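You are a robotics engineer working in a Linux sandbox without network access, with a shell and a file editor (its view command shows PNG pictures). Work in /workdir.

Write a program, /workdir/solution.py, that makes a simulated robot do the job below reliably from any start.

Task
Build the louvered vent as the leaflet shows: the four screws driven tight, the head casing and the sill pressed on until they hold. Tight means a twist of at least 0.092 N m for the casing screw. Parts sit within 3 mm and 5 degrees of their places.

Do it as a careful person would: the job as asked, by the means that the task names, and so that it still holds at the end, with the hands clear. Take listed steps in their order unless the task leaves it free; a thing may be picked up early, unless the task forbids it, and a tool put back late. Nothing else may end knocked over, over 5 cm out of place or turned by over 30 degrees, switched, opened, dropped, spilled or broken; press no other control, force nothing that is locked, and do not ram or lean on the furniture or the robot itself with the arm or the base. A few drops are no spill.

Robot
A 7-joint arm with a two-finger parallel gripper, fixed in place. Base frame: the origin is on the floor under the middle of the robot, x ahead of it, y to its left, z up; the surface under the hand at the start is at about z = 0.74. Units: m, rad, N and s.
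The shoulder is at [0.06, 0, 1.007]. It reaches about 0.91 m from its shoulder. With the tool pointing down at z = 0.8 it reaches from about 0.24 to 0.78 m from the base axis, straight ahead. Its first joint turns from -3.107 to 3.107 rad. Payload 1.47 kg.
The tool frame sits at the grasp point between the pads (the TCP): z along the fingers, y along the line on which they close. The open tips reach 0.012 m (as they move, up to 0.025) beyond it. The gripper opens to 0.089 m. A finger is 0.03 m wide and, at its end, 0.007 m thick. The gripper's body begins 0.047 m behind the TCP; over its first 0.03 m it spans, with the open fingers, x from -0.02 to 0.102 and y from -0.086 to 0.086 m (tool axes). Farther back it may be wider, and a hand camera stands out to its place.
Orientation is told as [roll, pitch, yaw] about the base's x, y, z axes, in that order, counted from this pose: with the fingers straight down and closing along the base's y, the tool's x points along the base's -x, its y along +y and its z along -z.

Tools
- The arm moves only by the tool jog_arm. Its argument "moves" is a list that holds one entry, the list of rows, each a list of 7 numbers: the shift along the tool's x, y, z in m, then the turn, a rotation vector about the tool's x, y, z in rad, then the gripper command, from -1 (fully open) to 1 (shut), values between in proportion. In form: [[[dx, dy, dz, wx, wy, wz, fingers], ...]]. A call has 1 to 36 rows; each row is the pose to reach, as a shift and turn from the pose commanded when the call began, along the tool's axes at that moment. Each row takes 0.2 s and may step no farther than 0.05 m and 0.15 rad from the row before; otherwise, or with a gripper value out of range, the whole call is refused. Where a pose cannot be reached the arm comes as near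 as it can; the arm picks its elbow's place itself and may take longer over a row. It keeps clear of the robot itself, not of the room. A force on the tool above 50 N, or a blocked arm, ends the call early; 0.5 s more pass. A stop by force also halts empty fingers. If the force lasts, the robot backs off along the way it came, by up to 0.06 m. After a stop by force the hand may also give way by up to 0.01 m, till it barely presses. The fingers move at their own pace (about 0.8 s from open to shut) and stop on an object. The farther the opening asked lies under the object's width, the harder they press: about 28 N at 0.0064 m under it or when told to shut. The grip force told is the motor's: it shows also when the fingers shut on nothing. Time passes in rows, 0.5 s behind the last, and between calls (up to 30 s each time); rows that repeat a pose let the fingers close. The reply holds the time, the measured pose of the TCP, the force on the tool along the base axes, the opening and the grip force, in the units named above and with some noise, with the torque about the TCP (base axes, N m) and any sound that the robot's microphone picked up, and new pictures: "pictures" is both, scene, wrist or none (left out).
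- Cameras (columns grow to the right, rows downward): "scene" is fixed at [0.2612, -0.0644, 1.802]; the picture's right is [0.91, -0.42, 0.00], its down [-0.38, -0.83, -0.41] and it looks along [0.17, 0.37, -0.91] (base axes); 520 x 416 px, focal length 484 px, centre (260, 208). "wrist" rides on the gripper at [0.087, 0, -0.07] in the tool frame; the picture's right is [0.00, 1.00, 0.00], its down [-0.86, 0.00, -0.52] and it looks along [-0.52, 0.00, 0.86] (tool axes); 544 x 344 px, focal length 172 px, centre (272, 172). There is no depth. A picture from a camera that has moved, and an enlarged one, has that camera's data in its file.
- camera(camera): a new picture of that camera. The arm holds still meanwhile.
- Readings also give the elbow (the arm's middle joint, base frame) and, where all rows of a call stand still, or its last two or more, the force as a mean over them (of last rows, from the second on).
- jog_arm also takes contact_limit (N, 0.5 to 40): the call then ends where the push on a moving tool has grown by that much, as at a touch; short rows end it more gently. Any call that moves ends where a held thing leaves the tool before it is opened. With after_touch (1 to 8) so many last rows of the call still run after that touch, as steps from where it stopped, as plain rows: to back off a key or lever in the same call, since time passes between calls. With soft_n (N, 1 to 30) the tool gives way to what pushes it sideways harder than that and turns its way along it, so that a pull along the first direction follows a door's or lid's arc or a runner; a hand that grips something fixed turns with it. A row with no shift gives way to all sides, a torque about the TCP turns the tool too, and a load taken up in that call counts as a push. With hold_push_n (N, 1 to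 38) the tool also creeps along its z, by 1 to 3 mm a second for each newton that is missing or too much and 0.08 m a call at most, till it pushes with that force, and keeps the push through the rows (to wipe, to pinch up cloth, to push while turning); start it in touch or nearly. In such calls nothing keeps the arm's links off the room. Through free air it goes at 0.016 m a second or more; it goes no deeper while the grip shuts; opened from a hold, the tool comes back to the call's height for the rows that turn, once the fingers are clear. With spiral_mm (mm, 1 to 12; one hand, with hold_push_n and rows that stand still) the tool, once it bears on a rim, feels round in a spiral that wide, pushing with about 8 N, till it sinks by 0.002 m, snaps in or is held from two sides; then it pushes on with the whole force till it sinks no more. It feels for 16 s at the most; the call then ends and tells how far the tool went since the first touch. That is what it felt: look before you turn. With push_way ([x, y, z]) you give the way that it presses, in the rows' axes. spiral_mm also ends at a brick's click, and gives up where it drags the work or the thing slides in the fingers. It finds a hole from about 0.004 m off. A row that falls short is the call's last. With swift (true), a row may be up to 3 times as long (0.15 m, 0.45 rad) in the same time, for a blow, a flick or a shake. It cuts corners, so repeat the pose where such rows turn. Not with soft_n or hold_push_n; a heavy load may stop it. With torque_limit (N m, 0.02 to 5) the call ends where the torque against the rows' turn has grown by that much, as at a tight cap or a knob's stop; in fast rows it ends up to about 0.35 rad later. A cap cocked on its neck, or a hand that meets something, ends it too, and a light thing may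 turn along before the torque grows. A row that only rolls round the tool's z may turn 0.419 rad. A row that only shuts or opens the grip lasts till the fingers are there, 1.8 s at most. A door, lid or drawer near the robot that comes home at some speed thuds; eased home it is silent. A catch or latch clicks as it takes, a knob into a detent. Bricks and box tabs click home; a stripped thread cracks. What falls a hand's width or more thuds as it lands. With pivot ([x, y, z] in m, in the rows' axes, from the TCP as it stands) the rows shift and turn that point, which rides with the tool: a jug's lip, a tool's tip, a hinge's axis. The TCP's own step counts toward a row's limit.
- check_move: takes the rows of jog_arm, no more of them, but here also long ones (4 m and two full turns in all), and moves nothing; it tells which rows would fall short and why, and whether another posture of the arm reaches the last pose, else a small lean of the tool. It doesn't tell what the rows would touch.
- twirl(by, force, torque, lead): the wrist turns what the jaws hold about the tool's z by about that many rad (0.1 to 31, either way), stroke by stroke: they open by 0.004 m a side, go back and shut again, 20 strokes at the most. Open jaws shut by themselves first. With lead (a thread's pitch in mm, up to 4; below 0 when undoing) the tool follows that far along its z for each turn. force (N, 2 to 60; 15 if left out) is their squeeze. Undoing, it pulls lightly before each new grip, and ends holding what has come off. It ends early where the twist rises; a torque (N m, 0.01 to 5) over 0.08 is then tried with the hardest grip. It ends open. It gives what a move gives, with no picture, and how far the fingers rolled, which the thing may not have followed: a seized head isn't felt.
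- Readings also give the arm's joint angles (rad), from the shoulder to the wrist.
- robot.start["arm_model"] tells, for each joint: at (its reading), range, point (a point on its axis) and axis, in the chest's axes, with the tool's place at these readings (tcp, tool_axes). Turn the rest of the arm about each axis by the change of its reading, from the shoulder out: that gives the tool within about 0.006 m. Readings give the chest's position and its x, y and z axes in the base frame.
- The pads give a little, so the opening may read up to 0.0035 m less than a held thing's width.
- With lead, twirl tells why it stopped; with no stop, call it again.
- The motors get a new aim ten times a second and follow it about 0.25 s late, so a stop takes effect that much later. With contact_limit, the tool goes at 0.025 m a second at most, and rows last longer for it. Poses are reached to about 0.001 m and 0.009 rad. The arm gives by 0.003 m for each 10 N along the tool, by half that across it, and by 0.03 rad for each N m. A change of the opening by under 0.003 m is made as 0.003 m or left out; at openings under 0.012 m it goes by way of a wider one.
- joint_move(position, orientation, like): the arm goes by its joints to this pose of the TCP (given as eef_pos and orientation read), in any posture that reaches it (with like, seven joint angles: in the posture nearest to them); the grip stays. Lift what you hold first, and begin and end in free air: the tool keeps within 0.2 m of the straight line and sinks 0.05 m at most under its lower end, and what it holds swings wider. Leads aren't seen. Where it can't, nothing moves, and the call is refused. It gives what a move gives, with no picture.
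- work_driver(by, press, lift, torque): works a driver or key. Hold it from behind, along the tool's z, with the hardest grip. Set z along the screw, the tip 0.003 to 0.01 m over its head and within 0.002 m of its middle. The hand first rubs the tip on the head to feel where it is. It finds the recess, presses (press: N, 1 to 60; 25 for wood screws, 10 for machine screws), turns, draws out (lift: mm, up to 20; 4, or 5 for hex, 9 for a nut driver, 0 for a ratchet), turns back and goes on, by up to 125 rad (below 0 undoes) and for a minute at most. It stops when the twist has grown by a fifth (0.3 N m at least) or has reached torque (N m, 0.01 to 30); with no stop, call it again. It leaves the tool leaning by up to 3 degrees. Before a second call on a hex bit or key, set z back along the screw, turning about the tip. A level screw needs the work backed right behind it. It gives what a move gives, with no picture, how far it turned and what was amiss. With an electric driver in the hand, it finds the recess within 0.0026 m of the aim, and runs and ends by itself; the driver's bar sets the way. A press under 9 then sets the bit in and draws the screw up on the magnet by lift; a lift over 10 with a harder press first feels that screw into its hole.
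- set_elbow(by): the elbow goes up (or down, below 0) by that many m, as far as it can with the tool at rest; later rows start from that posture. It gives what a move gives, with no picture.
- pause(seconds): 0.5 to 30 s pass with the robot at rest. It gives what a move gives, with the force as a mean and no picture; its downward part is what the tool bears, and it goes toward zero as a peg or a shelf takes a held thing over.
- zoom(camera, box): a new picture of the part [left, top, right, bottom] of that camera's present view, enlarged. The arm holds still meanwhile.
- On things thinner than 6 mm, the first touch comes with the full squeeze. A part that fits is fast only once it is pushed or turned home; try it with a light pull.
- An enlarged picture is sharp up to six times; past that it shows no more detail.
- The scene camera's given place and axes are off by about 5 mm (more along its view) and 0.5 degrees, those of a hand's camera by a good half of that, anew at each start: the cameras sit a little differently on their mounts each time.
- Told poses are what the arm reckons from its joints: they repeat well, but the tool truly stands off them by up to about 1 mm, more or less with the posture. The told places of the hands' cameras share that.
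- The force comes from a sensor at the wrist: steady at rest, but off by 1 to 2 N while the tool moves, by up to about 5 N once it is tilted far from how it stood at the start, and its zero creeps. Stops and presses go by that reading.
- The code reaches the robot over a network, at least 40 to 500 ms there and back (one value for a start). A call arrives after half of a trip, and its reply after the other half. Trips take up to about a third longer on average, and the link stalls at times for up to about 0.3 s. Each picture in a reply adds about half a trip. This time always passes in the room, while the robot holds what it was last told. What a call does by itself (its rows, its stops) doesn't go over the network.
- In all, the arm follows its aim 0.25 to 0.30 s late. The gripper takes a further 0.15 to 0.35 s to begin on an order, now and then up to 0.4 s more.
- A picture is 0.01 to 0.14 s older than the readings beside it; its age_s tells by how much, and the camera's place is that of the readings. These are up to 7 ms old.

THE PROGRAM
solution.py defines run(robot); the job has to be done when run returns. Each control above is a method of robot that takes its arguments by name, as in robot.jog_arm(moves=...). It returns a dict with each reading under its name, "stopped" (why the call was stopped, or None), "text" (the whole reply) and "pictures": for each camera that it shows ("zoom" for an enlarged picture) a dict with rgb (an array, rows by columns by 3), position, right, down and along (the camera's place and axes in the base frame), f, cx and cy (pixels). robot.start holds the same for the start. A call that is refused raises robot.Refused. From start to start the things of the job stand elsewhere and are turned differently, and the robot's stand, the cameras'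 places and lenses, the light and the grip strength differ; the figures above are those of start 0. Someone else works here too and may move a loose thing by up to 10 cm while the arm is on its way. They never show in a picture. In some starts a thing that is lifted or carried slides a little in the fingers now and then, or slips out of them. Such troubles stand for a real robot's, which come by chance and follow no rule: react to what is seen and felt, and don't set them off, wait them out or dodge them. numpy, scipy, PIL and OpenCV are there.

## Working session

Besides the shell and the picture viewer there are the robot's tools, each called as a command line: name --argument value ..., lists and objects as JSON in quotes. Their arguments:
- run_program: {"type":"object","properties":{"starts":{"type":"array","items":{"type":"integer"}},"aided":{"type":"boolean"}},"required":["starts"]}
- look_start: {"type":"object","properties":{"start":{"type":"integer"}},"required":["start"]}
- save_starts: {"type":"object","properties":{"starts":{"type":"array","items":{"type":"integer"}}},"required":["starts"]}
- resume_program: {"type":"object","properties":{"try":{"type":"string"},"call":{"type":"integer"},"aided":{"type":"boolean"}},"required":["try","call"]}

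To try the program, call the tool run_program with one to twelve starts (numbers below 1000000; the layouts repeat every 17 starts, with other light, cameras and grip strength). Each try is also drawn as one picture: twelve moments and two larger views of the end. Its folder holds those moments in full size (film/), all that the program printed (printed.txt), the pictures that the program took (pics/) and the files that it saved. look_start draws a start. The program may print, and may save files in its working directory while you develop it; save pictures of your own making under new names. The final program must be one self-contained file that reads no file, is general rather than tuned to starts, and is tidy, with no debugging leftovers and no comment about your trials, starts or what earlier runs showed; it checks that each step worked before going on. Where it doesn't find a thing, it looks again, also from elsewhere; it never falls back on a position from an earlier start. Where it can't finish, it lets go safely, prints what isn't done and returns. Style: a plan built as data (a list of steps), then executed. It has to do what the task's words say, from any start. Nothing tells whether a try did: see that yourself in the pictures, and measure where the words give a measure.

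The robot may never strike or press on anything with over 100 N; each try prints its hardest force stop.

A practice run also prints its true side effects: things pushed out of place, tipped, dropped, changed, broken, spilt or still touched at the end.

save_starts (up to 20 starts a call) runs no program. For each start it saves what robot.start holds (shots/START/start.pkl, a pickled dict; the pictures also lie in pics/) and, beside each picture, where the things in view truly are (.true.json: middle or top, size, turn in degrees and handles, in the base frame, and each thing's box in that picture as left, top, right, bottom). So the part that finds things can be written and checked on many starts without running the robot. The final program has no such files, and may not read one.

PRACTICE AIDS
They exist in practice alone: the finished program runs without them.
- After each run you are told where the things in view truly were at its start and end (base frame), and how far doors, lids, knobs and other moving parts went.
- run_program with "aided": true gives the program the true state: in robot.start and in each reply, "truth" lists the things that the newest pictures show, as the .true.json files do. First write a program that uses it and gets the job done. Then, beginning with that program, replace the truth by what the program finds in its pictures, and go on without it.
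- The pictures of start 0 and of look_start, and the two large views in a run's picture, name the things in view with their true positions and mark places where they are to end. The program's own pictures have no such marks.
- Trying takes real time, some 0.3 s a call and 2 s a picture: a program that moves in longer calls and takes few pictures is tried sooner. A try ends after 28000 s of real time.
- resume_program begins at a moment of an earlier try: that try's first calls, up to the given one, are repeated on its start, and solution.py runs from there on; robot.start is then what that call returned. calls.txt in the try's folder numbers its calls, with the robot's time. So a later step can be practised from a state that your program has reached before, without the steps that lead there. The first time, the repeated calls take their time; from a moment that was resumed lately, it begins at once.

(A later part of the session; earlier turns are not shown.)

```bash
cd /workdir/dev; sed -n 1,520p p5_job.py
```

```text
# ---------------------------------------------------------------- the job

# Where to look for loose parts, in the frame's axes; the nearest to a part's usual side comes first.
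STATIONS = np.array([(0, -190, 0), (300, -150, 0), (380, 30, 0), (-330, -100, 0)]) * MM
# The views that measure the frame: a place on it (mm), the camera's swing and slant (degrees), its distance (mm).
MEASURING_VIEWS = ((0, 0, 80, -10, 250), (-150, -40, 0, 0, 180), (-100, 0, 20, 30, 250), (0, 0, 0, 0, 170),
                   (100, 0, -20, 30, 250), (150, -40, 0, 0, 180), (0, 0, -80, -10, 250))
# For each loose part: the search's step and least score, and the picture's half width.
SEARCH = {CASING: (3 * MM, 0.35, 0.27), SILL: (3 * MM, 0.35, 0.22), HEAD: (3 * MM, 0.35, 0.22),
          SCREW: (MM, 0.24, 0.125)}
# For each bar: how high above its foot the fingertips stay, how high it may ride on its pegs before it is pressed,
# the places along it (mm) to take it, the best first, and the known things of its colour.
Bar = namedtuple("Bar", "depth rides offsets alike")
BARS = {CASING: Bar(MM, 2.5 * MM, (15, 25, 5, 40, 60), ("frame's casing",)),
        SILL: Bar(10 * MM, 4 * MM, (10, 20, 0, 35, -15, 50, -35, 65, -50, -65), ("frame's louver",)),
        HEAD: Bar(3 * MM, 4 * MM, (8, 0, 20, 35, -15, 50, -35), ("frame's casing",))}
# Grips on the driver that keep its bit in the camera's view: the lean (degrees), the height and the set-back (mm).
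DRIVER_GRIPS = ((-30, 195, 0), (-40, 195, 0), (-20, 195, 0), (-50, 168, 8), (-60, 138, 5))
DOWN_GROOVE = unit((-1, 0, -1))
# Offsets, in a slat's axes, at which it is tried in its grooves.
GROOVE_PROBES = np.array([(0, 0, 0), (0, 1.5, 0), (-2.5, 0, 0), (2.5, 0, 0), (0, -1.5, 0), (-5, 0, 0), (5, 0, 0)]) * MM
SCREW_LEAN = 55 * DEG
TIPPING = 55 * DEG
CORNER = 13 * MM
SWEEP_TILTS = ((0, 0), (15, 0), (30, 0), (40, 0), (50, 0), (0, 15), (0, -15), (20, 15), (20, -15))
SLAT_LYING = Pose((0, SLAT.height / 2, SLAT.width / 2), turn(X * np.pi / 2))
# A way to take a slat: the tool's pose in the slat's axes, and the opening, before and after the jaws shut.
Grip = namedtuple("Grip", "cost hand held gap width")


def usual_grips():
    """The ways to take a slat from the rack."""
    for (rank, lean), offset, level in product(enumerate((-20, 20, -10, 10, -30, 30, 40, 50)), (0, 25), (32, 38, 45)):
        hand = grasp((-offset * MM, 0, level * MM), (lean < 0) * np.pi, lean * DEG, SLAT.width)
        yield Grip(0.03 * rank + offset / 100 + (level - 32) / 25, hand, hand, SLAT.width + 9 * MM, SLAT.width)


def odd_grips():
    """The ways to take a slat that lies anyhow: by its edges, or by its faces, which the jaws may have to turn."""
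    for offset, yaw, lean in product((0, 20, -20, 38, -38, 54, -54), (0, np.pi), (0, 20, -20, 40, -40, 60, -60)):
        cost, edge = abs(offset) / 200 + abs(lean) / 200, -CORNER * np.sign(lean)
        for level, roll in product((34, 44), (0, 20, -20, 40, -40)):
            point = np.array([offset, 0, level - abs(lean) / 6]) * MM
            held, pinch = grasp(point, yaw, lean * DEG, SLAT.width, edge), Pose((0, 0, (level + 58) / 2 * MM))
            hand = pinch @ Pose(R=turn(X * roll * DEG)) @ pinch.inv() @ held
            yield Grip(cost + (level - 34) / 50 + abs(roll) / 80, hand, held, (16 + abs(roll) / 2) * MM, SLAT.width)
        for depth, roll in product((-4, 1), (0, 15, -15)):
            width, point = SLAT.height * np.cos(roll * DEG), np.array([offset, 0, depth - abs(roll) / 2]) * MM
            hand = SLAT_LYING.inv() @ grasp(point, yaw, lean * DEG, width, edge, roll * DEG)
            yield Grip(0.3 + cost + depth / 40 + abs(lean) / 200 + abs(roll) / 50, hand, hand, width + 9 * MM, width)


class Job(Worker):
    def __init__(self, robot):
        super().__init__(robot)
        self.tries = 0
        self.frame = self.rack = self.driver = self.driver_yaw = None
        self.sightings = []
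        self.slots, self.grooves = list(range(9)), [*range(1, 9), 0]
        self.target = self.unpushed = self.unloaded = None
        self.holes, self.heads, self.tight = {}, {}, set()
        self.groove_shift = 0.4 * MM

    # ---- getting to know the place

    def find_frame(self):
        scene = camera_of(self.arm.robot.start["pictures"]["scene"])
        model = self.arm.model
        yaw = model.outward(scene.p + scene.z * (TABLE - scene.p[2]) / scene.z[2])
        yaw += (0, 0.35, -0.35, 0.8, -0.8)[self.tries % 5]
        spot = self.on_table(model.shoulder) + 0.48 * heading(yaw)
        self.look_down(spot, 0.455, yaw, 8 * DEG)
        score, frame = self.eye.whole().search(FRAME.faces, spot, 0.5, 4 * MM)[0]
        if score < 0.3:
            raise Trouble("the frame is not in view")
        if frame.y @ (frame.p - model.shoulder) < 0:
            frame = frame @ Pose(R=turn(Z * np.pi))
        self.frame, self.sightings = frame, []
        self.look_down(frame @ (FRAME_HEIGHT * Z), 0.38)
        if self.sight_holes(14 * MM) < 3:
            raise Trouble("what looked like the frame has no screw holes")
        self.settle_frame()

    def sight_holes(self, reach):
        """Note where the frame's screw holes show from here. Tells how many did."""
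        count = len(self.sightings)
        for hole in SCREW_HOLES - HOLE_SHADE * Z:
            view = self.eye.look(self.frame @ hole)
            pixel = view.hole(self.frame @ hole, 4.2 * MM, reach) if view.shows(self.frame @ hole) else None
            if pixel is not None:
                self.sightings.append((view, hole, pixel))
        return len(self.sightings) - count

    def settle_frame(self):
        self.frame, miss = self.eye.calibrate(self.sightings, self.frame)
        self.table = self.frame.p[2]
        self.room.put("table", self.frame, (-2000, 2000, -2000, 2000, -500, 0))
        self.room.put("frame", self.frame, *FRAME_BOXES)
        self.room.put("leaflet", self.frame @ Pose((0, 98 * MM, 0), turn(-26.8 * DEG * X)), (-400, 190, 0, 60, 0, 300))
        self.room.put("leaflet's foot", self.frame, (-400, 190, 98, 500, 0, 10))
        return miss

    def find_driver(self):
        """Find the electric driver by the cross on its top, and the stand by the hand driver beside it."""
        spots = [self.frame @ (u * MM, v * MM, 0) for u, v in ((280, 100), (300, -50), (430, 100), (150, 150))]
        for spot in ([self.on_table(self.driver.p)] if self.driver else []) + spots:
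            for _ in range(2):
                self.look_down(spot + 0.227 * Z, 0.26, slant=20 * DEG)
                view = self.eye.look(spot + 0.227 * Z, 0.14)
                score, pose = view.search(DRIVER.faces, spot, 0.14, MM)[0]
                if score < 0.26:
                    break
                pose += DRIVER_FOOT * Z
                pose, share = self.eye.look(pose @ DRIVER.corners).fit(DRIVER, pose, STANDING, 4 * MM)
                if share > 0.6:
                    self.driver = pose
                    return self.place_stand(view)
                spot = self.on_table(pose.p)
        raise Trouble("the electric driver was not found")

    def place_stand(self, view):
        foot = self.on_table(self.driver.p)
        score, other = view.search(HAND_DRIVER_FACES, foot, 0.1, MM)[0]
        beside = other.p - foot
        if score > 0.3 and 0.06 < np.linalg.norm(beside) < 0.11:
            stand = Pose(foot, axes_from(Z, beside))
            self.room.put("stand", stand, (-55, 139, -35, 35, 0, 70))
            self.room.put("hand driver", other, (-18, 18, -18, 18, 0, 198))
        else:
            self.room.put("stand", Pose(foot, self.frame.R), (-55, 139, -90, 90, 0, 70))
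            self.room.put("hand driver", Pose(foot, self.frame.R), (45, 100, -70, 70, 0, 198))
        self.room.put("driver", self.driver, DRIVER_BOX)
        self.room.drop("unseen")

    def calibrate(self):
        """Learn how the camera truly sits from the frame's screw holes, seen from several sides."""
        yaw = self.arm.model.outward(self.frame.p)
        for u, v, swing, slant, distance in MEASURING_VIEWS:
            target = self.frame @ (u * MM, v * MM, FRAME_HEIGHT)
            self.look_down(target, distance * MM, yaw + swing * DEG, slant * DEG)
            self.sight_holes(10 * MM)
            miss = self.settle_frame()
        if len(self.sightings) < 16 or miss > 0.5 * MM:
            raise Trouble("the frame's holes could not be measured")

    def relocate_frame(self):
        """Measure the frame anew: it has some play in its fence."""
        self.sightings = []
        self.look_down(self.frame @ (FRAME_HEIGHT * Z), 0.24 + 0.04 * self.tries)
        if self.sight_holes(5 * MM) < 3:
            raise Trouble("the frame's holes are not in view")
        frame, miss = self.eye.locate(self.sightings, self.frame)
        note('   LOCATE',self.frame.local(frame.p)*1000,(frame.yaw-self.frame.yaw)/DEG,miss*1000)
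        if miss > MM:
            raise Trouble("the frame's holes could not be measured")
        self.frame = frame

    def find_rack(self):
        for station in np.roll(STATIONS, 1 - self.tries, 0)[:2]:
            spot = self.frame @ station
            self.look_down(spot, 0.42)
            score, pose = self.eye.look(spot, 0.26).search(RACK.faces, spot, 0.2, 3 * MM)[0]
            if score < 0.25:
                continue
            self.look_down(pose.p + 0.06 * Z, 0.3)
            view = self.eye.look(pose @ RACK.corners, 0.03)
            pose = view.search(RACK.faces, pose.p, 0.16, 2 * MM)[0][1]
            pose, share = view.fit(RACK, pose, FLAT, 6 * MM)
            if share > 0.3:
                self.rack = pose
                self.room.put("rack", pose, *RACK_BOXES)
                for slot in self.slots:
                    self.room.put(f"slat {slot}", self.slot_pose(slot), SLAT.box)
                return
        raise Trouble("the rack of slats was not found")

    # ---- loose parts

    def sight(self, part, spot, count):
        """Likely poses of a part on the free table round a spot, from where the camera is."""
        step, least, span = SEARCH[part]
        found = self.eye.look(spot, span).search(part.faces, spot, span, step, count, max(part.width, 0.03))
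        return [pose for score, pose in found
                if score > least and self.room.clearance(pose.p + 3 * MM * Z, skip=["table", "litter"]) > 0]

    def spots_for(self, part):
        """Places where a part was seen: earlier, and then in a survey of the table."""
        leads = self.leads[part]
        while leads:
            yield leads.pop(0)
        for station in STATIONS if part is CASING else np.roll(STATIONS, -1, 0):
            spot = self.frame @ station + ring(0.06, 3)[self.tries % 4]
            self.look_down(spot, 0.45)
            for tile in ring(0.175, 6 if part is SCREW else 0):
                for pose in self.sight(part, spot + tile, 4 if part is SCREW else 2):
                    if all(np.linalg.norm(pose.p - lead) > 0.02 for lead in leads):
                        leads.append(pose.p)
            while leads:
                yield leads.pop(0)

    def find_at(self, part, spot):
        """The pose of a part on the table round a spot, or None. What lies round it is noted in self.ground."""
        self.look_down(spot, 0.33)
        for pose in sorted(self.sight(part, spot, 3), key=lambda pose: np.linalg.norm(pose.p - spot) > 0.03):
            view = self.eye.look(pose @ part.corners, 0.01 + part.length / 40)
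            fits = [view.fit(part, pose @ flip, FLAT, 4 * MM + part.length / 40) for flip in part.flips[:2]]
            pose, share = max(fits, key=lambda fit: fit[1])
            if share > max(0.5 - 0.04 * self.tries, 0.3):
                self.note_ground(self.eye.look(pose.p, Ground.SPAN), pose.p, part, pose)
                return pose
        return None

    def find(self, part):
        self.ground = None
        for spot in self.spots_for(part):
            pose = self.find_at(part, spot)
            if pose:
                return pose
        raise Trouble(f"no {part.name} was found")

    def approach(self, part, pose, grip, gap):
        """Hover over a grip and look once more. Gives the part's pose and the grip as they are now."""
        self.leads[part].insert(0, self.on_table(pose.p))
        self.arm.set_gap(gap)
        self.travel(grip + 0.045 * Z)
        view = self.eye.look(pose @ part.corners)
        view.depth = self.room.depths(view, ("frame", "rack", "stand"))
        now, share = view.fit(part, pose, FLAT, 3 * MM)
        if share < 0.3:
            self.tried.append(grip)
            raise Trouble(f"the {part.name} is no longer seen where it was")
        return now, now @ pose.inv() @ grip

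    def best_seat(self, part, hold, places):
        """The best of some poses for a held part, which may be rolled a little for the arm's sake; or None."""
        options = [(abs(roll) * 4, place @ Pose(R=turn(X * roll)))
                   for place in places for roll in np.array([0, 3, -3, 5, -5, 8, -8]) * DEG]
        return best_of(options, lambda pose: self.merit(pose @ hold.inv(), part.width + 0.012, ["frame"]))

    def bar_grip(self, part, pose, places):
        """The best grip and opening for taking a casing or the sill across its width, or None."""
        def merit(option):
            worth = self.untried(option[0]) and self.merit(*option, ["table"])
            seat = worth > 0 and self.best_seat(part, option[0].inv() @ pose, places)
            return worth * (0.5 + 0.5 * self.merit(seat @ pose.inv() @ option[0], option[1], ["frame"])) if seat else 0

        bar, options = BARS[part], []
        for (rank, offset), side, (lean, high), slack in product(
                enumerate(bar.offsets), (1, -1), ((0, 0), (0, 4 * MM), (0.3, 0.3 * CORNER)), (0.016, 0.008)):
            grip = pose @ grasp((side * offset * MM, 0, bar.depth + high), (side < 0) * np.pi, lean, part.width)
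            options.append((0.1 * rank + 70 * high + 20 * (0.016 - slack), (grip, part.width + slack)))
        return best_of(options, merit)

    def find_bar(self, part, places):
        """The pose of a bar on the table. One that was lost may first have to be fetched and set on its foot."""
        spot = self.astray.pop(part, None)
        if spot is None:
            return self.find(part)
        pose = self.tries < 2 and self.find_at(part, spot)
        if pose and np.linalg.norm(pose.p - spot) < 0.08:
            self.astray[part] = spot
            return pose
        for _ in range(5):
            pose = self.find_astray(part, spot, BARS[part].alike, [place + PEG_HEIGHT * Z for place in places])
            if pose.p[2] < self.table + 4 * MM and abs(pose.x[2]) < 0.03 and pose.z[2] > 0.98:
                return Pose.flat(*self.on_table(pose.p), pose.yaw)
            self.fetch_bar(part, pose)
            spot = self.astray[part]
        raise Trouble(f"the {part.name} does not come to lie on its foot")

    def ground_in_front(self, part, pose, u=0):
        """Look at the table in front of the frame, as it will be once a part has been taken up."""
        front = self.frame @ (STATIONS[0] + u * X)
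        self.look_down(front, 0.33)
        self.note_ground(self.eye.look(front, Ground.SPAN), front, part, pose)
        return self.ground

    def fetch_bar(self, part, pose):
        """Take a bar however it lies and lay it in front of the frame. A toppled one is tipped toward its foot."""
        level = Pose(pose @ part.middle, axes_from(Z - pose.x * pose.x[2], pose.x))
        quarters = round(np.arctan2(-pose.z @ level.y, pose.z @ level.z) / (np.pi / 2))
        squared = Pose(R=turn(X * quarters * np.pi / 2)) @ Pose(-part.middle)
        tipped = Pose(R=turn(X * -np.sign(quarters) * TIPPING)) @ squared
        tipped -= (tipped @ part.corners)[:, 2].min() * Z
        held, top = level @ squared, part.half[2 - quarters % 2]
        gap, here, front = np.hypot(part.width, part.height) + 0.012, self.ground, self.ground_in_front(part, pose)
        beds = [(abs(u) + abs(v + 0.19) + abs(np.sin(yaw)) / 5, self.frame @ Pose.flat(u, v, 0, yaw) @ tipped)
                for u in (0, 0.04, -0.04) for v in np.linspace(-0.25, -0.13, 5) for yaw in np.arange(12) * np.pi / 6]
        beds = [(cost, bed) for cost, bed in beds
                if front.bears(bed @ part.bulk) and min(self.room_for(bed @ part.bulk, 0.02, ["table"])) > 0]

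        def bed_for(grip):
            return best_of(beds, lambda bed: self.merit(bed @ held.inv() @ grip, 2 * top + 0.01, ["table"]))

        def merit(grip):
            self.ground = here
            worth = self.untried(grip) and self.room_to_take(grip, gap)
            self.ground = front
            return worth if worth > 0 and bed_for(grip) else -1.0

        depths = (6 * MM, top) if quarters else (2 * top - 2 * MM, top, 6 * MM)
        options = [(abs(x) + 0.2 * rank, level @ grasp((x, 0, top - depth), side, 0, part.width))
                   for x in (0, 0.035, -0.035, 0.06, -0.06) for side in (0, np.pi) for rank, depth in enumerate(depths)]
        grip = best_of(options, merit)
        bed, self.ground = grip and bed_for(grip), here
        if grip is None:
            return self.drag_bar(part, pose)
        self.tried.append(grip)
        self.arm.set_gap(gap)
        with self.room.having("stray", pose, part.box):
            self.travel(grip - 0.04 * grip.z)
        self.feel(grip, 3)
        unloaded = self.arm.force
        if not self.shut_on(part, self.arm.tool.inv() @ held, gap / 2, gap / 2 - 0.01):
            self.rise(0.04)
            raise Trouble(f"the fingers missed the {part.name}")
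        self.draw_out(unloaded)
        self.source = bed, front
        self.put_back()
        self.tried.clear()

    def take_bar(self, part, places):
        """Take a casing or the sill; one that leaves the fingers no room is first slid aside."""
        for _ in range(4):
            pose = self.find_bar(part, places)
            choice = self.bar_grip(part, pose, places)
            if choice:
                self.pinch_bar(part, pose, *choice)
                return self.rise(0.06)
            self.slide_bar(part, pose, places)
        raise Trouble(f"the {part.name} does not come to lie where it can be taken")

    def slide_bar(self, part, pose, places):
        """Pinch a bar wherever the fingers have room, and slide it over the table to where it can be taken."""
        gap, body = part.width + 7 * MM, pose @ part.grid(6 * MM)
        options = [(abs(share) + 60 * high, pose @ grasp((share * part.length, 0, high), side, 0, part.width))
                   for share in np.linspace(-0.45, 0.45, 11) for side in (0, np.pi)
                   for high in np.linspace(BARS[part].depth, part.height - 2.5 * MM, 5)]
        grip = best_of(options, lambda grip: self.untried(grip) and self.merit(grip, gap, ["table"], 2 * MM))
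        if grip is None:
            return self.drag_bar(part, pose)
        least = np.minimum(self.room_for(body, 0), 0) - 2 * MM

        def merit(shift):
            for share in np.linspace(0.2, 1, 5):
                if (np.any(self.room_for(body + share * shift, 0) < least)
                        or self.merit(grip + share * shift, gap, ["table"]) <= 0):
                    return -1.0
            return self.stays_up(part, pose + shift) * (1.0 if self.bar_grip(part, pose + shift, places) else 0.1)

        options = [(far + abs(np.cos(swing)) / 50, far * heading(pose.yaw + swing))
                   for swing in np.arange(8) * np.pi / 4 for far in (0.015, 0.03, 0.06)]
        shift = self.choose(options, f"shift the {part.name}", merit)
        note("   SLIDE", self.frame.R.T @ shift * 1000, pose.local(grip.p) * 1000, merit(shift))
        self.pinch_bar(part, pose, grip, gap)
        self.feel(self.arm.aim + shift, 5)
        self.leads[part].insert(0, self.on_table(self.arm.tool @ self.hold.p))
        self.let_go(gap)
        self.rise(0.045)

    def stays_up(self, part, pose):
        """Whether the table bears a bar well round its middle."""
        return self.ground.bears(pose @ (part.middle + np.array(ring(1, 4)) * (0.03, 0.012, 0)))

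    def drag_bar(self, part, pose):
        """Slide a bar that leaves the fingers no room anywhere to where it lies more freely."""
        middle, normal = pose @ part.middle, max(*pose.R.T[1:], *-pose.R.T[1:], key=lambda axis: axis[2])
        top = middle + normal * np.max((pose @ part.corners - middle) @ normal)
        sides = middle + np.outer((-1, 1), (part.width / 2 + 8 * MM) * heading(pose.yaw + np.pi / 2))

        def freedom(shift):
            room = [min(self.room_for(sides + shift + share * part.length * pose.x, 0, ["table"])) / (6 * MM)
                    for share in np.linspace(-0.45, 0.45, 7)]
            return self.stays_up(part, pose + shift) * np.clip(room, 0.1, 1).mean()

        shifts = [(0, top, sign * far * heading(pose.yaw + swing)) for sign in (1, -1)
                  for far, swing in ((0.015, np.pi / 2), (0.025, np.pi / 2), (0.06, 0))]
        self.drag(part, pose, normal, shifts, freedom)

    def pinch_bar(self, part, pose, grip, gap):
        pose, grip = self.approach(part, pose, grip, gap)
        self.glide(grip + 0.035 * Z)
        if self.feel(grip) > 3 * MM or not self.shut_on(part, self.arm.tool.inv() @ pose, part.width, 3 * MM):
            self.tried.append(grip)
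            self.rise(0.05)
            raise Trouble(f"the fingers missed the {part.name}")
        self.hold.p[1] = 0
        self.leads[part].pop(0)
        self.astray.pop(part, None)

    def onto_pegs(self, goal):
        """Lower the held part toward a pose of the tool, feeling round for its pegs. Tells whether it is on them."""
        unloaded = self.arm.force[2]
        short = self.feel(goal - 2 * MM * Z, step=2.5 * MM) - 2 * MM
        while short > 2.5 * MM and self.arm.force[2] < unloaded + 7:
            self.arm.move(self.arm.aim - 1.5 * MM * Z)
            self.check_hold()
            short = self.arm.tool.p[2] - goal.p[2]
        if 2.5 * MM < short < PEG_HEIGHT + 2.5 * MM:
            self.arm.bear_down(10, 3, spiral_mm=4)
            self.check_hold()
            short = self.arm.tool.p[2] - goal.p[2]
            note("   SPIRAL", short * 1000, self.frame.R.T @ (self.arm.tool.p - goal.p) * 1000)
        return short <= BARS[self.part].rides or self.arm.heard("snap")

    def seat(self, places):
        """Set the held part onto its pegs, in one of the poses that are right for it, and let go."""
        part = self.part
        place = self.best_seat(part, self.hold, places)
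        if place is None:
            raise Trouble(f"no way to set down the {part.name}")
        self.travel(place @ self.hold.inv() + 0.04 * Z)
        self.arm.sounds.clear()
        for attempt, along in enumerate((0, 0, 4, -4)):
            if attempt == 1:
                outward = unit((place.p - self.frame.p) * (1, 1, 0))
                self.gauge(place + PEG_HEIGHT * Z + 7 * MM * place.x + 3 * MM * outward)
            goal = place @ self.hold.inv() + along * MM * place.x
            self.glide(goal + (15 * MM if attempt else PEG_HEIGHT + SLIDE) * Z)
            if self.onto_pegs(goal):
                self.let_go(part.width + 0.012)
                return self.arm.ease_off(0.045)
            self.arm.ease_off(0.02)
        self.rise(0.03)
        raise Trouble(f"the {part.name} does not go onto its pegs")

    # ---- slats

    def slot_pose(self, slot):
        return self.rack @ Pose((0, RACK_SLOTS[slot], SLAT_FOOT))

    def slat_pose(self, groove, depth):
        """The pose of a slat whose lower edge is a depth into a groove."""
        mouth = Pose((GROOVE_MOUTHS[groove], 0, FRAME_HEIGHT), axes_from(-DOWN_GROOVE, Y))
        return self.frame @ (mouth + depth * DOWN_GROOVE)

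    def room_to_insert(self, grip, groove, depth):
        worth = 1.0
        for way in (depth, -0.045):
            if worth > 0:
                goal = self.slat_pose(groove, way) @ grip.held
                worth = min(worth, self.merit(goal, grip.width + 6 * MM, ["litter"], 2 * MM))
        return worth

    def target_for(self, grip):
        """The first empty groove to which a slat can be brought in a grip, and how deep; None if there is none."""
        targets = [(groove, depth) for groove in self.grooves for depth in (24 * MM, 18 * MM)]
        return next((target for target in targets if self.room_to_insert(grip, *target) > 0.3), None)

    def grip_slat(self, pose, grip):
        """Shut the fingers on a slat, from a little way off."""
        goal = pose @ grip.hand
        if self.feel(goal) < 4 * MM:
            hold = self.arm.tool.inv() @ goal @ grip.held.inv()
            if self.shut_on(SLAT, hold, 0.975 * grip.width, 0.075 * grip.width + 2 * MM):
                self.hold.p[1] -= (self.hold @ SLAT.middle)[1]
                return True
        return False

    def take_slat(self):
        slot, groove = self.slots[0], self.grooves[0]
        self.target = groove, 24 * MM if 0 < groove < 8 else 18 * MM

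        def merit(option):
            pose, grip = option
            worth = min(self.merit(pose @ grip.hand, grip.gap, [f"slat {slot}"], 1.5 * MM),
                        self.room_to_insert(grip, *self.target))
            return worth > 0 and worth * self.nearness(pose @ grip.hand, self.slat_pose(*self.target) @ grip.hand)

        options = [(grip.cost, (self.slot_pose(slot) @ flip, grip))
                   for grip in usual_grips() for flip in SLAT.flips[:2]]
        pose, grip = self.choose(options, "take a slat", merit)
        self.arm.set_gap(grip.gap)
        self.travel(pose @ grip.hand + 0.045 * Z)
        self.glide(pose @ grip.hand + 0.03 * Z)
        taken = self.grip_slat(pose, grip)
        self.room.drop(f"slat {self.slots.pop(0)}")
        self.rise(0.082)
        if not taken:
            self.astray[SLAT] = self.on_table(pose.p)
            raise Trouble("the fingers missed the slat")

    def retrieve_slat(self):
        """Find a slat that went astray and take it up, unless it sits in a pair of grooves."""
        slots = {slot: self.slot_pose(slot) for slot in range(9) if slot not in self.slots}
        grooves = [self.slat_pose(groove, depth) for groove in self.grooves for depth in (0.03, GROOVE_LENGTH)]
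        for _ in range(4):
            found = self.find_astray(SLAT, self.astray[SLAT], ("slat", "frame's louver"), [*slots.values(), *grooves])
            for slot, pose in slots.items():
                if np.all(np.abs(pose.local(found @ SLAT.bulk) - SLAT.middle) < SLAT.half + 0.01) and self.tries % 3:
                    self.slots.insert(0, slot)
                    return self.take_slat()
            for groove in self.grooves:
                spread = np.abs(self.slat_pose(groove, 0).local(found @ SLAT.bulk))
                if np.all(spread < (0.069, 0.0065, 0.07)) and self.tries % 3:
                    self.unpushed = groove
                    return None
            if len(self.tried) < 2 and self.take_stray_slat(found):
                return None
            self.tried.clear()
            self.drag_slat(found if found.y[2] > 0 else found @ SLAT.flips[1])
        raise Trouble("the slat does not come to lie where it can be taken")

    def take_stray_slat(self, found):
        """Take a slat as it lies, if possible so that it can be put in at once. Tells whether there was a way."""
        def merit(option):
            pose, grip = option
            worth = self.untried(pose @ grip.hand) and self.room_to_take(pose @ grip.hand, grip.gap)
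            return worth > 0 and worth * (1 if self.target_for(grip) else 0.4)

        options = [(grip.cost / 2, (found @ flip, grip)) for grip in odd_grips() for flip in SLAT.flips]
        with self.room.having("stray", found, SLAT.box):
            choice = best_of(options, merit)
            if choice is None:
                return False
            pose, grip = choice
            self.target, goal = self.target_for(grip), pose @ grip.hand
            note("   GRIP", grip.cost, grip.gap, self.frame.R.T @ goal.z, grip.hand.p * 1000, self.target)
```

```bash
cd /workdir/dev; sed -n 520,1069p p5_job.py
```

```text
            note("   GRIP", grip.cost, grip.gap, self.frame.R.T @ goal.z, grip.hand.p * 1000, self.target)
            self.arm.set_gap(grip.gap)
            self.travel(goal - 0.04 * goal.z)
        unloaded = self.arm.force
        self.tried.append(goal)
        if not self.grip_slat(pose, grip):
            self.glide(goal - 0.04 * goal.z)
            raise Trouble("the fingers missed the slat")
        self.draw_out(unloaded)
        self.tried.clear()
        return True

    def drag_slat(self, pose):
        """Slide a slat to where it lies more freely."""
        sides = pose @ (np.array([(x, 0, z) for x in range(-50, 51, 25) for z in (-9, 67)]) * MM)

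        def freedom(shift):
            return np.mean([np.clip(min(self.room_for(side[None] + shift, 0, ["table"])) / 0.01, 0.1, 1)
                            for side in sides])

        shifts = [(0.1 * (0.3 - back), pose @ (SLAT.middle + SLAT.half * (Y - back * way)), far * pose.R @ way)
                  for way, far, back in product((X, -X, Z, -Z), (0.03, 0.055, 0.085), (0, 0.3))]
        self.drag(SLAT, pose, pose.y, shifts, freedom)

    def lay_slat_aside(self):
        """Lay the held slat flat on the rack, or across the slats in it, with an edge standing out for a new grip."""
        across = len(self.slots) > 4
        bed = RACK_SLOTS[self.slots] if across else np.delete(RACK_SLOTS, self.slots)
        level, rim = (SLAT_FOOT + SLAT.height, 0.04) if across else (RACK_HEIGHT, 0.055)
        options = []
        for side, quarter, flip, share in product((1, -1), (1, 3), SLAT.flips[:2], (0, 0.3, 0.5, 0.7, 1)):
            middle = self.rack @ (side * rim * (share == 0), bed.mean(), level)
            flat = Pose(R=turn(Z * (self.rack.yaw + quarter * np.pi / 2))) @ SLAT_LYING @ flip
            pose = Pose(R=turn(share * turn_between((flat @ self.hold.inv()).z, -Z))) @ flat
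            pose += middle - (pose @ SLAT.corners)[:, 2].min() * Z
            options.append((share - np.linalg.norm(middle - self.frame.p), pose))
        gap = self.grip_gap + 0.012
        pose = self.choose(options, "lay the slat down",
                           lambda pose: self.merit(pose @ self.hold.inv() + 3 * MM * Z, gap, ["litter"], 2 * MM))
        self.lay_down(pose, gap)
        self.astray[SLAT] = self.on_table(pose @ SLAT.middle)

    def insert_slat(self):
        """Feel the held slat into its grooves. Each miss may turn it in the fingers, so only a few are risked."""
        groove, depth = self.target
        self.travel(self.slat_pose(groove, -0.045) @ self.hold.inv())
        for offset in GROOVE_PROBES + self.groove_shift * Y:
            hand = Pose(offset) @ self.hold.inv()
            self.glide(self.slat_pose(groove, -SLIDE) @ hand)
            if self.feel(self.slat_pose(groove, depth) @ hand) < min(9 * MM, depth - 0.012):
                if SLAT not in self.astray:
                    self.groove_shift = np.clip(offset[1], -1.1 * MM, 1.9 * MM)
                by_edges, self.unpushed = self.grip_gap > 0.03, groove
                self.let_go(self.grip_gap + 6 * MM)
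                return self.glide(self.arm.aim - 0.035 * (self.arm.aim.z if by_edges else self.frame.R @ DOWN_GROOVE))
        self.glide(self.slat_pose(groove, -0.045) @ hand)
        self.target = None
        raise Trouble("the slat does not go into its grooves")

    def push_slat(self, groove, offset):
        """Push a slat down its grooves with shut fingers. Tells how far short of home it ended."""
        home = self.slat_pose(groove, GROOVE_LENGTH)
        options = []
        for (rank, lean), roll in product(enumerate(np.array([20, -20, 30, -30, 40, -40]) * DEG), (23, 35)):
            side = np.sign(lean)
            hand = grasp((offset, 0, SLAT.height), (lean < 0) * np.pi, lean, 0, -side * CORNER, -side * roll * DEG)
            options.append((0.05 * rank + (roll - 23) / 40, home @ hand))
        goal = self.choose(options, "push the slat",
                           lambda pose: min(self.merit(pose + out * home.z, MM, ["frame"]) for out in (0, 0.055)))
        self.arm.set_gap(0)
        self.travel(goal + 0.055 * home.z)
        short = self.feel(goal - 5 * MM * home.z, 6) - 5 * MM
        self.glide(goal + 0.055 * home.z)
        return short

    def fit_slat(self):
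        if self.unpushed is None and self.part is not SLAT:
            if SLAT in self.astray:
                self.retrieve_slat()
            else:
                self.take_slat()
        if self.part is SLAT and self.target is None:
            self.lay_slat_aside()
            self.retrieve_slat()
        if self.part is SLAT:
            if self.target is None:
                raise Trouble("the slat cannot be put in as it is held")
            self.insert_slat()
        groove = self.unpushed
        shorts = [self.push_slat(groove, 0)]
        if shorts[0] > 3 * MM:
            shorts = [self.push_slat(groove, offset) for offset in (0.035, -0.035, 0)]
        self.unpushed, home = None, self.slat_pose(groove, GROOVE_LENGTH)
        if np.abs(shorts).max() > 3 * MM:
            self.astray[SLAT] = self.on_table(home @ SLAT.middle)
            raise Trouble("the slat is not home in its grooves")
        self.astray.pop(SLAT, None)
        self.grooves.remove(groove)
        self.room.put(f"frame's louver {groove}", home, SLAT.box)

    # ---- casings

    def fit_casing(self, v):
        places = [self.frame @ Pose.flat(0, v * MM, FRAME_HEIGHT, yaw) for yaw in (0, np.pi)]
        if self.part is not CASING:
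            self.take_bar(CASING, places)
        self.seat(places)
        self.room.put(f"frame's casing {v}", self.frame, (-144, 144, v - 16, v + 16, 50, 63))

    def check_casing(self, v):
        """Measure a casing's two screw holes, which have to lie over the frame's."""
        for screw in np.flatnonzero(SCREW_HOLES[:, 1] * v > 0):
            place = self.frame @ (SCREW_HOLES[screw] + CASING.height * Z)
            self.look_down(place, 0.2, slant=0.15 * (self.tries % 4))
            view = self.eye.look(place)
            pixel = view.hole(place, 5.4 * MM, 4 * MM)
            if pixel is None or np.linalg.norm(view.at_height(pixel, place[2]) - place) > 3 * MM:
                raise Trouble("the casing's hole is not over the frame's")
            self.holes[screw] = view.at_height(pixel, place[2])

    # ---- screws

    @staticmethod
    def screw_grip(pose):
        """The grip on a screw's head that leaves its shank free."""
        return grasp(pose.p, pose.yaw, SCREW_LEAN, SCREW.width, -CORNER)

    def pinch_screw(self, pose, grip, gap, leeway, skew=0.0):
        """Take a screw off the table. The jaws turn one that lies askew between them."""
        note('   PINCH', gap, skew / DEG, np.degrees(np.arccos(-grip.z[2])))
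        pose, grip = self.approach(SCREW, pose, grip, gap)
        self.glide(grip + 10 * MM * Z)
        short = self.feel(grip - 3 * MM * Z, 2, 2 * MM) - 3 * MM
        self.arm.move(self.arm.aim + MM * Z)
        hold = self.arm.tool.inv() @ (Pose(pose.p + short * Z, turn(Z * skew) @ pose.R))
        if short > 3.5 * MM or not self.shut_on(SCREW, hold, SCREW.width, leeway):
            self.tried.append(grip)
            self.rise(0.04)
            raise Trouble("the fingers missed the screw")
        self.hold.p[1] = 0
        self.leads[SCREW].pop(0)
        self.rise(0.01)

    def head_merit(self, pose, gap=0.02):
        return self.untried(self.screw_grip(pose)) and self.merit(self.screw_grip(pose), gap, ["table"])

    def any_screw_grip(self, pose):
        """The best grip, opening and skew for taking a screw as it lies, or None."""
        options = []
        for skew, way, lean, slack in product((0, 25, -25), (0, 180), (0, 20, -20, 40, 48, 55), (11, 6)):
            across = abs(np.sin(skew * DEG))
            point, gap = pose @ (0.0115 * across * X), SCREW.width + slack * MM + 0.02 * across
            for edge in [-CORNER * np.sign(lean)] if lean else [0, -0.01, 0.01]:
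                grip = grasp(point, pose.yaw + (skew + way) * DEG, lean * DEG, SCREW.width, edge)
                cost = 0.7 * across + abs(lean) / 250 + 5 * abs(edge) + 0.02 * (11 - slack)
                options.append((cost, (grip, gap, skew * DEG)))
        return best_of(options, lambda option: self.untried(option[0]) and self.merit(*option[:2], ["table"]))

    def take_screw(self):
        """Take a screw by its head; one that lies awkwardly is first shifted to where there is room."""
        for _ in range(6):
            pose = self.find(SCREW)
            for gap in (0.02, 0.015):
                if self.head_merit(pose, gap) > 0.3:
                    return self.pinch_screw(pose, self.screw_grip(pose), gap, 2.5 * MM)
            choice = self.any_screw_grip(pose)
            if choice is None:
                self.sweep_screw(pose)
            else:
                self.shift_screw(pose, *choice)
        raise Trouble("the screw does not come to lie where it can be taken")

    def room_to_lie(self, pose):
        """The merit of a pose on the table for a screw."""
        if not self.ground.bears(pose @ (2 * SCREW.bulk)):
            return -1.0
        return min(self.ground.clearance(pose @ SCREW.bulk, 0.008),
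                   self.room.clearance(pose @ SCREW.bulk, 0.008, ["table", "litter"])) / 0.015

    def bed_for_screw(self, held, hold, gap):
        """A pose on the ground in view where a screw can be laid down and then be taken by its head, or None."""
        def merit(pose):
            worth = self.room_to_lie(pose)
            if worth > 0:
                worth = min(worth, self.merit(pose @ hold.inv(), gap, ["table"]))
            return min(worth, 2 * self.head_merit(pose) - 1.1) if worth > 0 else worth

        middle, options = self.on_table(self.ground.middle), []
        for dx, dy, yaw in product(*[np.linspace(-0.12, 0.12, 9)] * 2, np.arange(-6, 6) * np.pi / 6):
            pose = Pose.flat(*(middle + (dx, dy, 0)), held.yaw + yaw)
            options.append((3 * np.hypot(dx, dy) + abs(yaw) / 20, pose))
        return best_of(options, merit)

    def shift_screw(self, pose, grip, gap, skew):
        """Take a screw as it lies and lay it down better: close by, or else in front of the frame."""
        held, here = Pose(pose.p, turn(Z * skew) @ pose.R), self.ground
        bed = self.bed_for_screw(held, grip.inv() @ held, gap)
        if bed is None:
            self.ground_in_front(SCREW, pose, 0.1)
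            bed = self.bed_for_screw(held, grip.inv() @ held, gap)
        if bed is None:
            self.ground = here
            return self.sweep_screw(pose)
        there, self.ground = self.ground, here
        self.pinch_screw(pose, grip, gap, 6 * MM, skew)
        self.ground = there
        self.lay_down(bed, min(gap, self.grip_gap + 0.008))
        self.leads[SCREW].insert(0, bed.p)

    def sweeps(self, pose):
        """Ways to push a screw with an edge of the shut fingers.

        Each is (cost, (the tool's first pose, its shift, the screw's shift)); a glancing push moves the screw less.
        """
        tips, hand = upright(rectangle(-15, 15, -7, 7), finger_reach(0) / MM), hand_spheres(0)
        middle, body = self.on_table(pose @ SCREW.middle), pose @ SCREW.corners[::3]
        for swing, side, (tilt, roll), aside in product(range(24), range(4), SWEEP_TILTS, (0, 0.5, -0.5, 1, -1)):
            way = heading(self.frame.yaw + swing * 15 * DEG)
            left = np.cross(Z, way)
            R = turn((tilt * left + roll * way) * DEG) @ axes_from(-Z, turn(Z * side * np.pi / 2) @ way)
            corners = tips @ R.T
            half = np.ptp(corners @ left) / 2
            span = ((body - middle) @ left * np.sign(aside)).max() + half - 4 * MM
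            through = Pose(middle + aside * span * left - corners.mean(0) * (1, 1, 0) - corners[:, 2].min() * Z, R)
            backs = np.arange(-10, 60, 2) * MM
            spheres = through @ hand[hand[:, 2] > 0, :3] - backs[:, None, None] * way
            apart = (np.linalg.norm(spheres[:, :, None] - body, axis=-1) - hand[hand[:, 2] > 0, 3:]).min((1, 2))
            if apart.min() < -2 * MM:
                back = backs[apart < 2 * MM].max() + 2 * MM
                for far in (0.12, 0.08, 0.05, 0.03):
                    moved = far * way * (abs(aside) * span < half - 3 * MM)
                    cost = (tilt + abs(roll)) / 100 + 0.6 * abs(aside) + 0.3 * (side % 2 == 0) + 0.3 * (far < 0.04)
                    yield cost - 2 * moved @ unit(self.frame @ STATIONS[0] - middle), (
                        through - back * way, far * way, tuple(moved))

    def sweep_screw(self, pose):
        """Push a screw to where it can be taken, or at least to where it has more room."""
        @cache
        def prospect(moved):
            choice = self.any_screw_grip(pose + moved)
            if choice:
                return 0.7 + 0.3 * self.merit(*choice[:2], ["table"])
            return np.clip(10 * self.room.clearance((pose + moved) @ SCREW.bulk, 0, ["table", "litter"]), 0.2, 0.4)

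        def merit(option):
            start, shift, moved = option
            worth = self.untried(start) and self.room_to_lie(pose + shift)
            for share in np.linspace(0, 1, 7):
                if worth > 0:
                    worth = min(worth, self.merit(start + share * shift, MM, ["table"], 6 * MM))
            return worth > 0 and worth ** 0.25 * prospect(moved) * (1 if any(moved) else 0.6)

        start, shift, _ = self.choose(self.sweeps(pose), "take or shift the screw", merit)
        note("   SWEEP", self.frame.R.T @ shift * 1000, self.frame.R.T @ start.z, merit((start, shift, _)))
        self.tried.append(start)
        self.arm.set_gap(0)
        self.travel(start + 0.015 * Z)
        self.feel(start - 3 * MM * Z, 2, 2 * MM)
        self.arm.move(self.arm.aim + MM * Z)
        self.feel(self.arm.aim + shift, 5)
        self.leads[SCREW].insert(0, self.on_table(self.arm.tool @ (finger_reach(0) * Z) + 0.02 * unit(shift)))
        self.rise(0.03)

    def insert_screw(self, screw):
        """Lower the held screw into a hole, feeling round for it, and let go."""
        hole = self.holes[screw]

        def tool_for(upright):
            return upright @ (self.hold @ SCREW_TIP).inv()

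        def merit(upright):
            tool = tool_for(upright)
            return min(self.merit(pose, 0.02, ["frame"]) for pose in (tool, tool + 0.025 * Z, tool - 0.04 * tool.z))

        options = [(abs(swing) / 10, Pose(hole, axes_from(heading(self.arm.model.outward(hole) + swing), -Z)))
                   for swing in np.arange(-6, 6) * np.pi / 6]
        upright = self.choose(options, "stand the screw", merit)
        self.travel(tool_for(upright) + 0.025 * Z)
        grid = sorted(product(range(-3, 4), range(-1, 2)), key=lambda cell: np.hypot(cell[0], 1.7 * cell[1]))
        for along, across in grid:
            goal = tool_for(upright) + 1.2 * MM * (along * upright.z + across * upright.y)
            self.glide(goal + 4 * MM * Z)
            if self.feel(goal - 7 * MM * Z, 2.5, MM) < 3 * MM:
                self.heads[screw] = hole
                self.let_go(0.02)
                self.arm.move(self.arm.aim - 0.04 * self.arm.aim.z)
                return self.room.put(f"screw {screw}", Pose(hole), (-5, 5, -5, 5, 0, 16))
            self.glide(self.arm.aim + (goal.p[2] + 4 * MM - self.arm.aim.p[2]) * Z)
        self.rise(0.03)
        raise Trouble("the screw does not go into its hole")

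    def stand_screw(self, screw):
        if screw not in self.heads:
            if self.part is not SCREW:
                self.take_screw()
            self.insert_screw(screw)
        hole = self.holes[screw]
        top = hole + SCREW_STANDS * Z
        for swing, slant, least in ((0, 0, 0.6), (1, 0.15, 0.5), (-1, 0.15, 0.4)):
            self.look_down(top, 0.2, self.arm.model.outward(top) + swing, slant)
            head, share = self.eye.look(top).fit(STANDING_HEAD, Pose(hole), (2 * MM, 2 * MM, 0, 0, 0, 0), 2 * MM)
            if share > least:
                self.heads[screw] = head.p
                return
        del self.heads[screw]
        self.room.drop(f"screw {screw}")
        self.lose(SCREW, hole)
        raise Trouble("the screw does not stand in its hole")

    def take_driver(self):
        self.find_driver()
        options = []
        for side, skew, (lean, height, back) in product(range(4), (0, 5, -5, 10, -10, 15, -15), DRIVER_GRIPS):
            yaw = self.driver.yaw + (90 * side + skew) * DEG
            grip = Pose(self.driver @ (height * MM * Z) + back * MM * heading(yaw), grasp(Z, yaw, lean * DEG, 0).R)
            options.append((abs(skew) / 20 + abs(lean + 30) / 60, grip))
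        grip = self.choose(options, "take the driver", lambda grip: self.untried(grip) and min(
            self.merit(grip + rise * Z, 0.07, ["driver"]) for rise in (0, 0.09)))
        self.arm.set_gap(0.07)
        self.travel(grip - 0.08 * grip.z)
        pose, share = self.eye.look(self.driver @ DRIVER.corners).fit(DRIVER, self.driver, STANDING, 4 * MM)
        if share < 0.5 or np.linalg.norm(pose @ DRIVER.middle - self.driver @ DRIVER.middle) > 7 * MM:
            self.tried.append(grip)
            raise Trouble("the driver is no longer seen where it was")
        hold = grip.inv() @ Pose(self.driver.p, axes_from(Z, grip.x))
        if self.feel(grip) > 4 * MM or not self.shut_on(DRIVER, hold, 45 * MM, 7 * MM):
            self.glide(grip - 0.08 * grip.z)
            raise Trouble("the fingers missed the driver")
        self.driver_yaw = (grip @ hold).yaw
        self.room.drop("driver")
        self.glide(self.arm.aim + 0.09 * Z, step=0.01)

    def hover_driver(self, points, yaws, skip):
        """Bring the held driver upright over the first of some points. Gives its pose with the tip at that point."""
        def merit(yaw):
            goals = [Pose.flat(*point, yaw) @ self.hold.inv() for point in points]
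            worth = min(self.merit(goal, skip=skip) for goal in goals)
            return worth * self.nearness(goals[0]) if worth > 0 else worth

        pose = Pose.flat(*points[0], self.choose(yaws, "bring the driver there", merit))
        self.travel(pose @ self.hold.inv() + 0.045 * Z)
        return pose

    def measure_bit(self, pose):
        """Learn where the bit's tip is: its height by a light touch on a casing, the rest from a picture."""
        self.gauge(pose)
        for rise in (0.014, 0.008):
            self.rise(rise)
            driver = self.arm.tool @ self.hold
            tip, score = self.eye.look(driver.p, 0.025).point(BIT_SIDE, driver.p, 0.035, 0.008)
            note("   BIT", score, driver.local(tip) * 1000, self.hold.inv().p * 1000)
            if score > 0.5:
                pivot = driver @ (self.hold.inv().p * Z)
                self.hold = self.arm.tool.inv() @ Pose(tip, axes_from(pivot - tip, driver.x))
                return

    def run_driver(self):
        """Press the driver down, which runs it, till its clutch clicks or it sinks no more. Tells which."""
        self.arm.sounds.clear()
        still = 0
        for push in (8, 10, 10, 10, 10, 12, 12, 12):
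            height = self.arm.tool.p[2]
            self.arm.bear_down(push, 9)
            self.check_hold()
            still = still + 1 if height - self.arm.tool.p[2] < 0.5 * MM else 0
            if self.arm.heard("click") or still == 3:
                break
        return self.arm.heard("click")

    def free_bit(self):
        """Draw the bit out of a screw. It binds there, and would lift the frame, until push and twist are off it."""
        slack, pull = 0.03, 3
        for _ in range(30):
            push, twist = self.arm.force[2] - self.unloaded[0], self.arm.moment[2] - self.unloaded[1]
            tip = Pose(self.arm.aim @ self.hold.p)
            note("   FREE", push, twist * 100)
            if abs(push) > 2.5:
                self.arm.move(self.arm.aim + np.clip(push / 2.2, -2, 5) * MM * Z)
            elif abs(twist) > slack:
                back = np.copysign(min(0.004 + abs(twist) / 20, 0.025), twist)
                self.arm.move(tip @ Pose(R=turn(Z * back)) @ tip.inv() @ self.arm.aim)
                slack += 0.003
            else:
                stopped = self.arm.move(self.arm.aim + 0.012 * Z, step=2 * MM, contact_limit=pull + max(push, 0))
                if not stopped and self.arm.force[2] > self.unloaded[0] - 3:
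                    self.arm.ease_off(0.015)
                    return self.check_hold()
                slack, pull = 0, min(pull + 0.7, 7)
        raise Trouble("the bit sticks in the screw")

    def drive_screw(self, screw):
        if screw in self.tight:
            return self.free_bit() if self.part is DRIVER else None
        if self.part is not DRIVER:
            self.take_driver()
        head = self.heads[screw]
        beside = head - np.sign(SCREW_HOLES[screw, 0]) * (0.045 + 0.005 * self.tries) * self.frame.x
        yaws = [(abs(np.sin(swing)) / 8, self.frame.yaw + swing) for swing in np.arange(24) * np.pi / 12]
        pose = self.hover_driver([beside, head], yaws, ["frame", f"screw {screw}"])
        self.measure_bit(pose)
        for offset in ring(2.2 * MM, 4 if self.tries else 0):
            goal = Pose(head + offset, pose.R) @ self.hold.inv()
            self.glide(goal + (SCREW_STANDS + 8 * MM) * Z)
            self.unloaded = self.arm.force[2], self.arm.moment[2]
            touch = self.feel(goal + 4 * MM * Z, 3, 2.5 * MM) + 4 * MM
            note("drive", offset, touch)
            if touch > 6 * MM or self.tries > 1:
                if self.run_driver():
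                    self.tight.add(screw)
                    self.room.drop(f"screw {screw}")
                    return self.free_bit()
                self.free_bit()
            self.glide(goal + (SCREW_STANDS + 8 * MM) * Z)
        raise Trouble("the screw is not tight")

    def lower_driver(self, goal):
        """Feel the held driver into its stand: coarsely till the bit finds the hole, then finely till all goes in."""
        offsets, found = spiral(3.5 * MM, 12 + 6 * self.tries), False
        while offsets:
            over = goal + offsets.pop(0)
            self.glide(over + 0.03 * Z)
            short = self.feel(over - (STAND_HEIGHT - DRIVER_FOOT + 3 * MM) * Z, 3)
            if short < 0.04:
                return
            self.glide(over + 0.03 * Z)
            if short < 0.062 and not found:
                goal, offsets, found = over, spiral(1.7 * MM, 18)[1:], True
        raise Trouble("the driver does not go into its stand")

    def return_driver(self):
        """Put the driver back into its stand; if it has left the hand, see that it stands there."""
        if self.part is not DRIVER:
            return self.find_driver()
        mouth = self.on_table(self.driver.p) + STAND_HEIGHT * Z
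        yaws = [(abs(swing), self.driver_yaw + swing) for swing in np.arange(-2, 3) * 6 * DEG]
        self.lower_driver(self.hover_driver([mouth], yaws, ["stand"]) @ self.hold.inv())
        self.let_go(0.07)
        self.arm.move(self.arm.aim - 0.08 * self.arm.aim.z)
        self.room.put("driver", self.driver, DRIVER_BOX)

    # ---- the sill and the head casing

    def fit_end(self, part, u, yaws):
        """Set the sill or the head casing on its pegs, at a place along the frame, and press it home."""
        places = [self.frame @ Pose.flat(u * MM, 0, FRAME_HEIGHT, yaw * DEG) for yaw in yaws]
        if part.name not in self.room.things:
            if self.part is not part:
                self.take_bar(part, places)
            self.seat(places)
            self.room.put(part.name, places[0], part.box)
        top = self.frame @ (np.copysign(END_PEGS, u), 0, FRAME_HEIGHT + part.height)
        options = [(abs(swing) / 10, grasp(top, self.frame.yaw + np.pi / 2 + swing, 0, 0))
                   for swing in np.arange(-3, 4) * np.pi / 6]
        goal = self.choose(options, f"press the {part.name}", lambda pose: self.merit(pose, MM, ["frame", part.name]))
        self.arm.set_gap(0)
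        self.travel(goal + 0.01 * Z)
        height = self.feel(goal - 8 * MM * Z, step=2 * MM) - 8 * MM
        seated = -3 * MM < height < 4 * MM
        for push in (12, 20, 26, 31, 36) if seated else ():
            self.arm.bear_down(push, 4)
            if self.arm.heard("snap"):
                break
        note("press", height * 1000, self.arm.heard("snap"), self.arm.tool.p[2] - goal.p[2])
        self.arm.ease_off(0.04)
        if not seated or not self.arm.heard("snap") and self.tries % 2:
            self.room.drop(part.name)
            self.lose(part, top)
            raise Trouble(f"the {part.name} is not on its pegs")
        if not self.arm.heard("snap"):
            raise Trouble(f"the {part.name} did not snap home")

    def stand_clear(self):
        self.look_down(self.frame.p, 0.42)

    def put_back(self):
        """Put whatever the hand holds back where it came from."""
        if self.part is DRIVER:
            self.return_driver()
        elif self.part:
            pose, self.ground = self.source
            self.lose(self.part, pose.p)
            self.lay_down(pose, self.grip_gap + 8 * MM)

    def recover(self):
        """Ease off whatever the hand touches. A part that has failed three times is put back, to be taken anew."""
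        try:
            self.arm.move(self.arm.aim + 0.02 * Z, contact_limit=10)
            self.check_hold()
            if self.tries % 3 == 2 and self.part is not SLAT:
                self.put_back()
        except self.faults as trouble:
            print(trouble)

    def give_up(self):
        """End with an empty hand that touches nothing."""
        with suppress(*self.faults):
            self.put_back()
        with suppress(*self.faults):
            if self.part:
                self.feel(self.arm.aim - (self.arm.aim.p[2] - self.table) * Z, 3)
                self.let_go(self.grip_gap + 0.012)
            self.rise(0.05)


TRIES = 8
PLAN = [
    ("find the frame", Job.find_frame),
    ("find the drivers", Job.find_driver),
    ("measure the frame", Job.calibrate),
    ("find the slats", Job.find_rack),
    *[(f"slat {slat}", Job.fit_slat) for slat in (1, 2)],
    ("measure the frame again", Job.relocate_frame),
    *[(f"slat {slat}", Job.fit_slat) for slat in range(3, 10)],
    ("measure the frame once more", Job.relocate_frame),
    ("far side casing", Job.fit_casing, 74),
    ("check the far side casing", Job.check_casing, 74),
    ("near side casing", Job.fit_casing, -74),
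    ("check the near side casing", Job.check_casing, -74),
    *[(f"stand screw {screw + 1}", Job.stand_screw, screw) for screw in range(4)],
    *[(f"drive screw {screw + 1}", Job.drive_screw, screw) for screw in range(4)],
    ("put the driver back", Job.return_driver),
    ("sill", Job.fit_end, SILL, -156, (90, -90)),
    ("head casing", Job.fit_end, HEAD, 165.2, (-90,)),
    ("stand clear", Job.stand_clear),
]


def carry_out(job, step):
    """Do one step of the plan, trying again where it fails. Tells whether it was done."""
    what, action, *arguments = step
    job.tried.clear()
    for job.tries in range(TRIES):
        job.ground = None
        try:
            action(job, *arguments)
            return True
        except job.faults as trouble:
            print(f"{what}: {trouble}")
            job.recover()
    return False


def run(robot):
    job = Job(robot)
    for index, step in enumerate(PLAN):
        if not carry_out(job, step):
            job.give_up()
            print("Not done:", ", ".join(what for what, *_ in PLAN[index:]))
            return
    print("The vent is built.")
```

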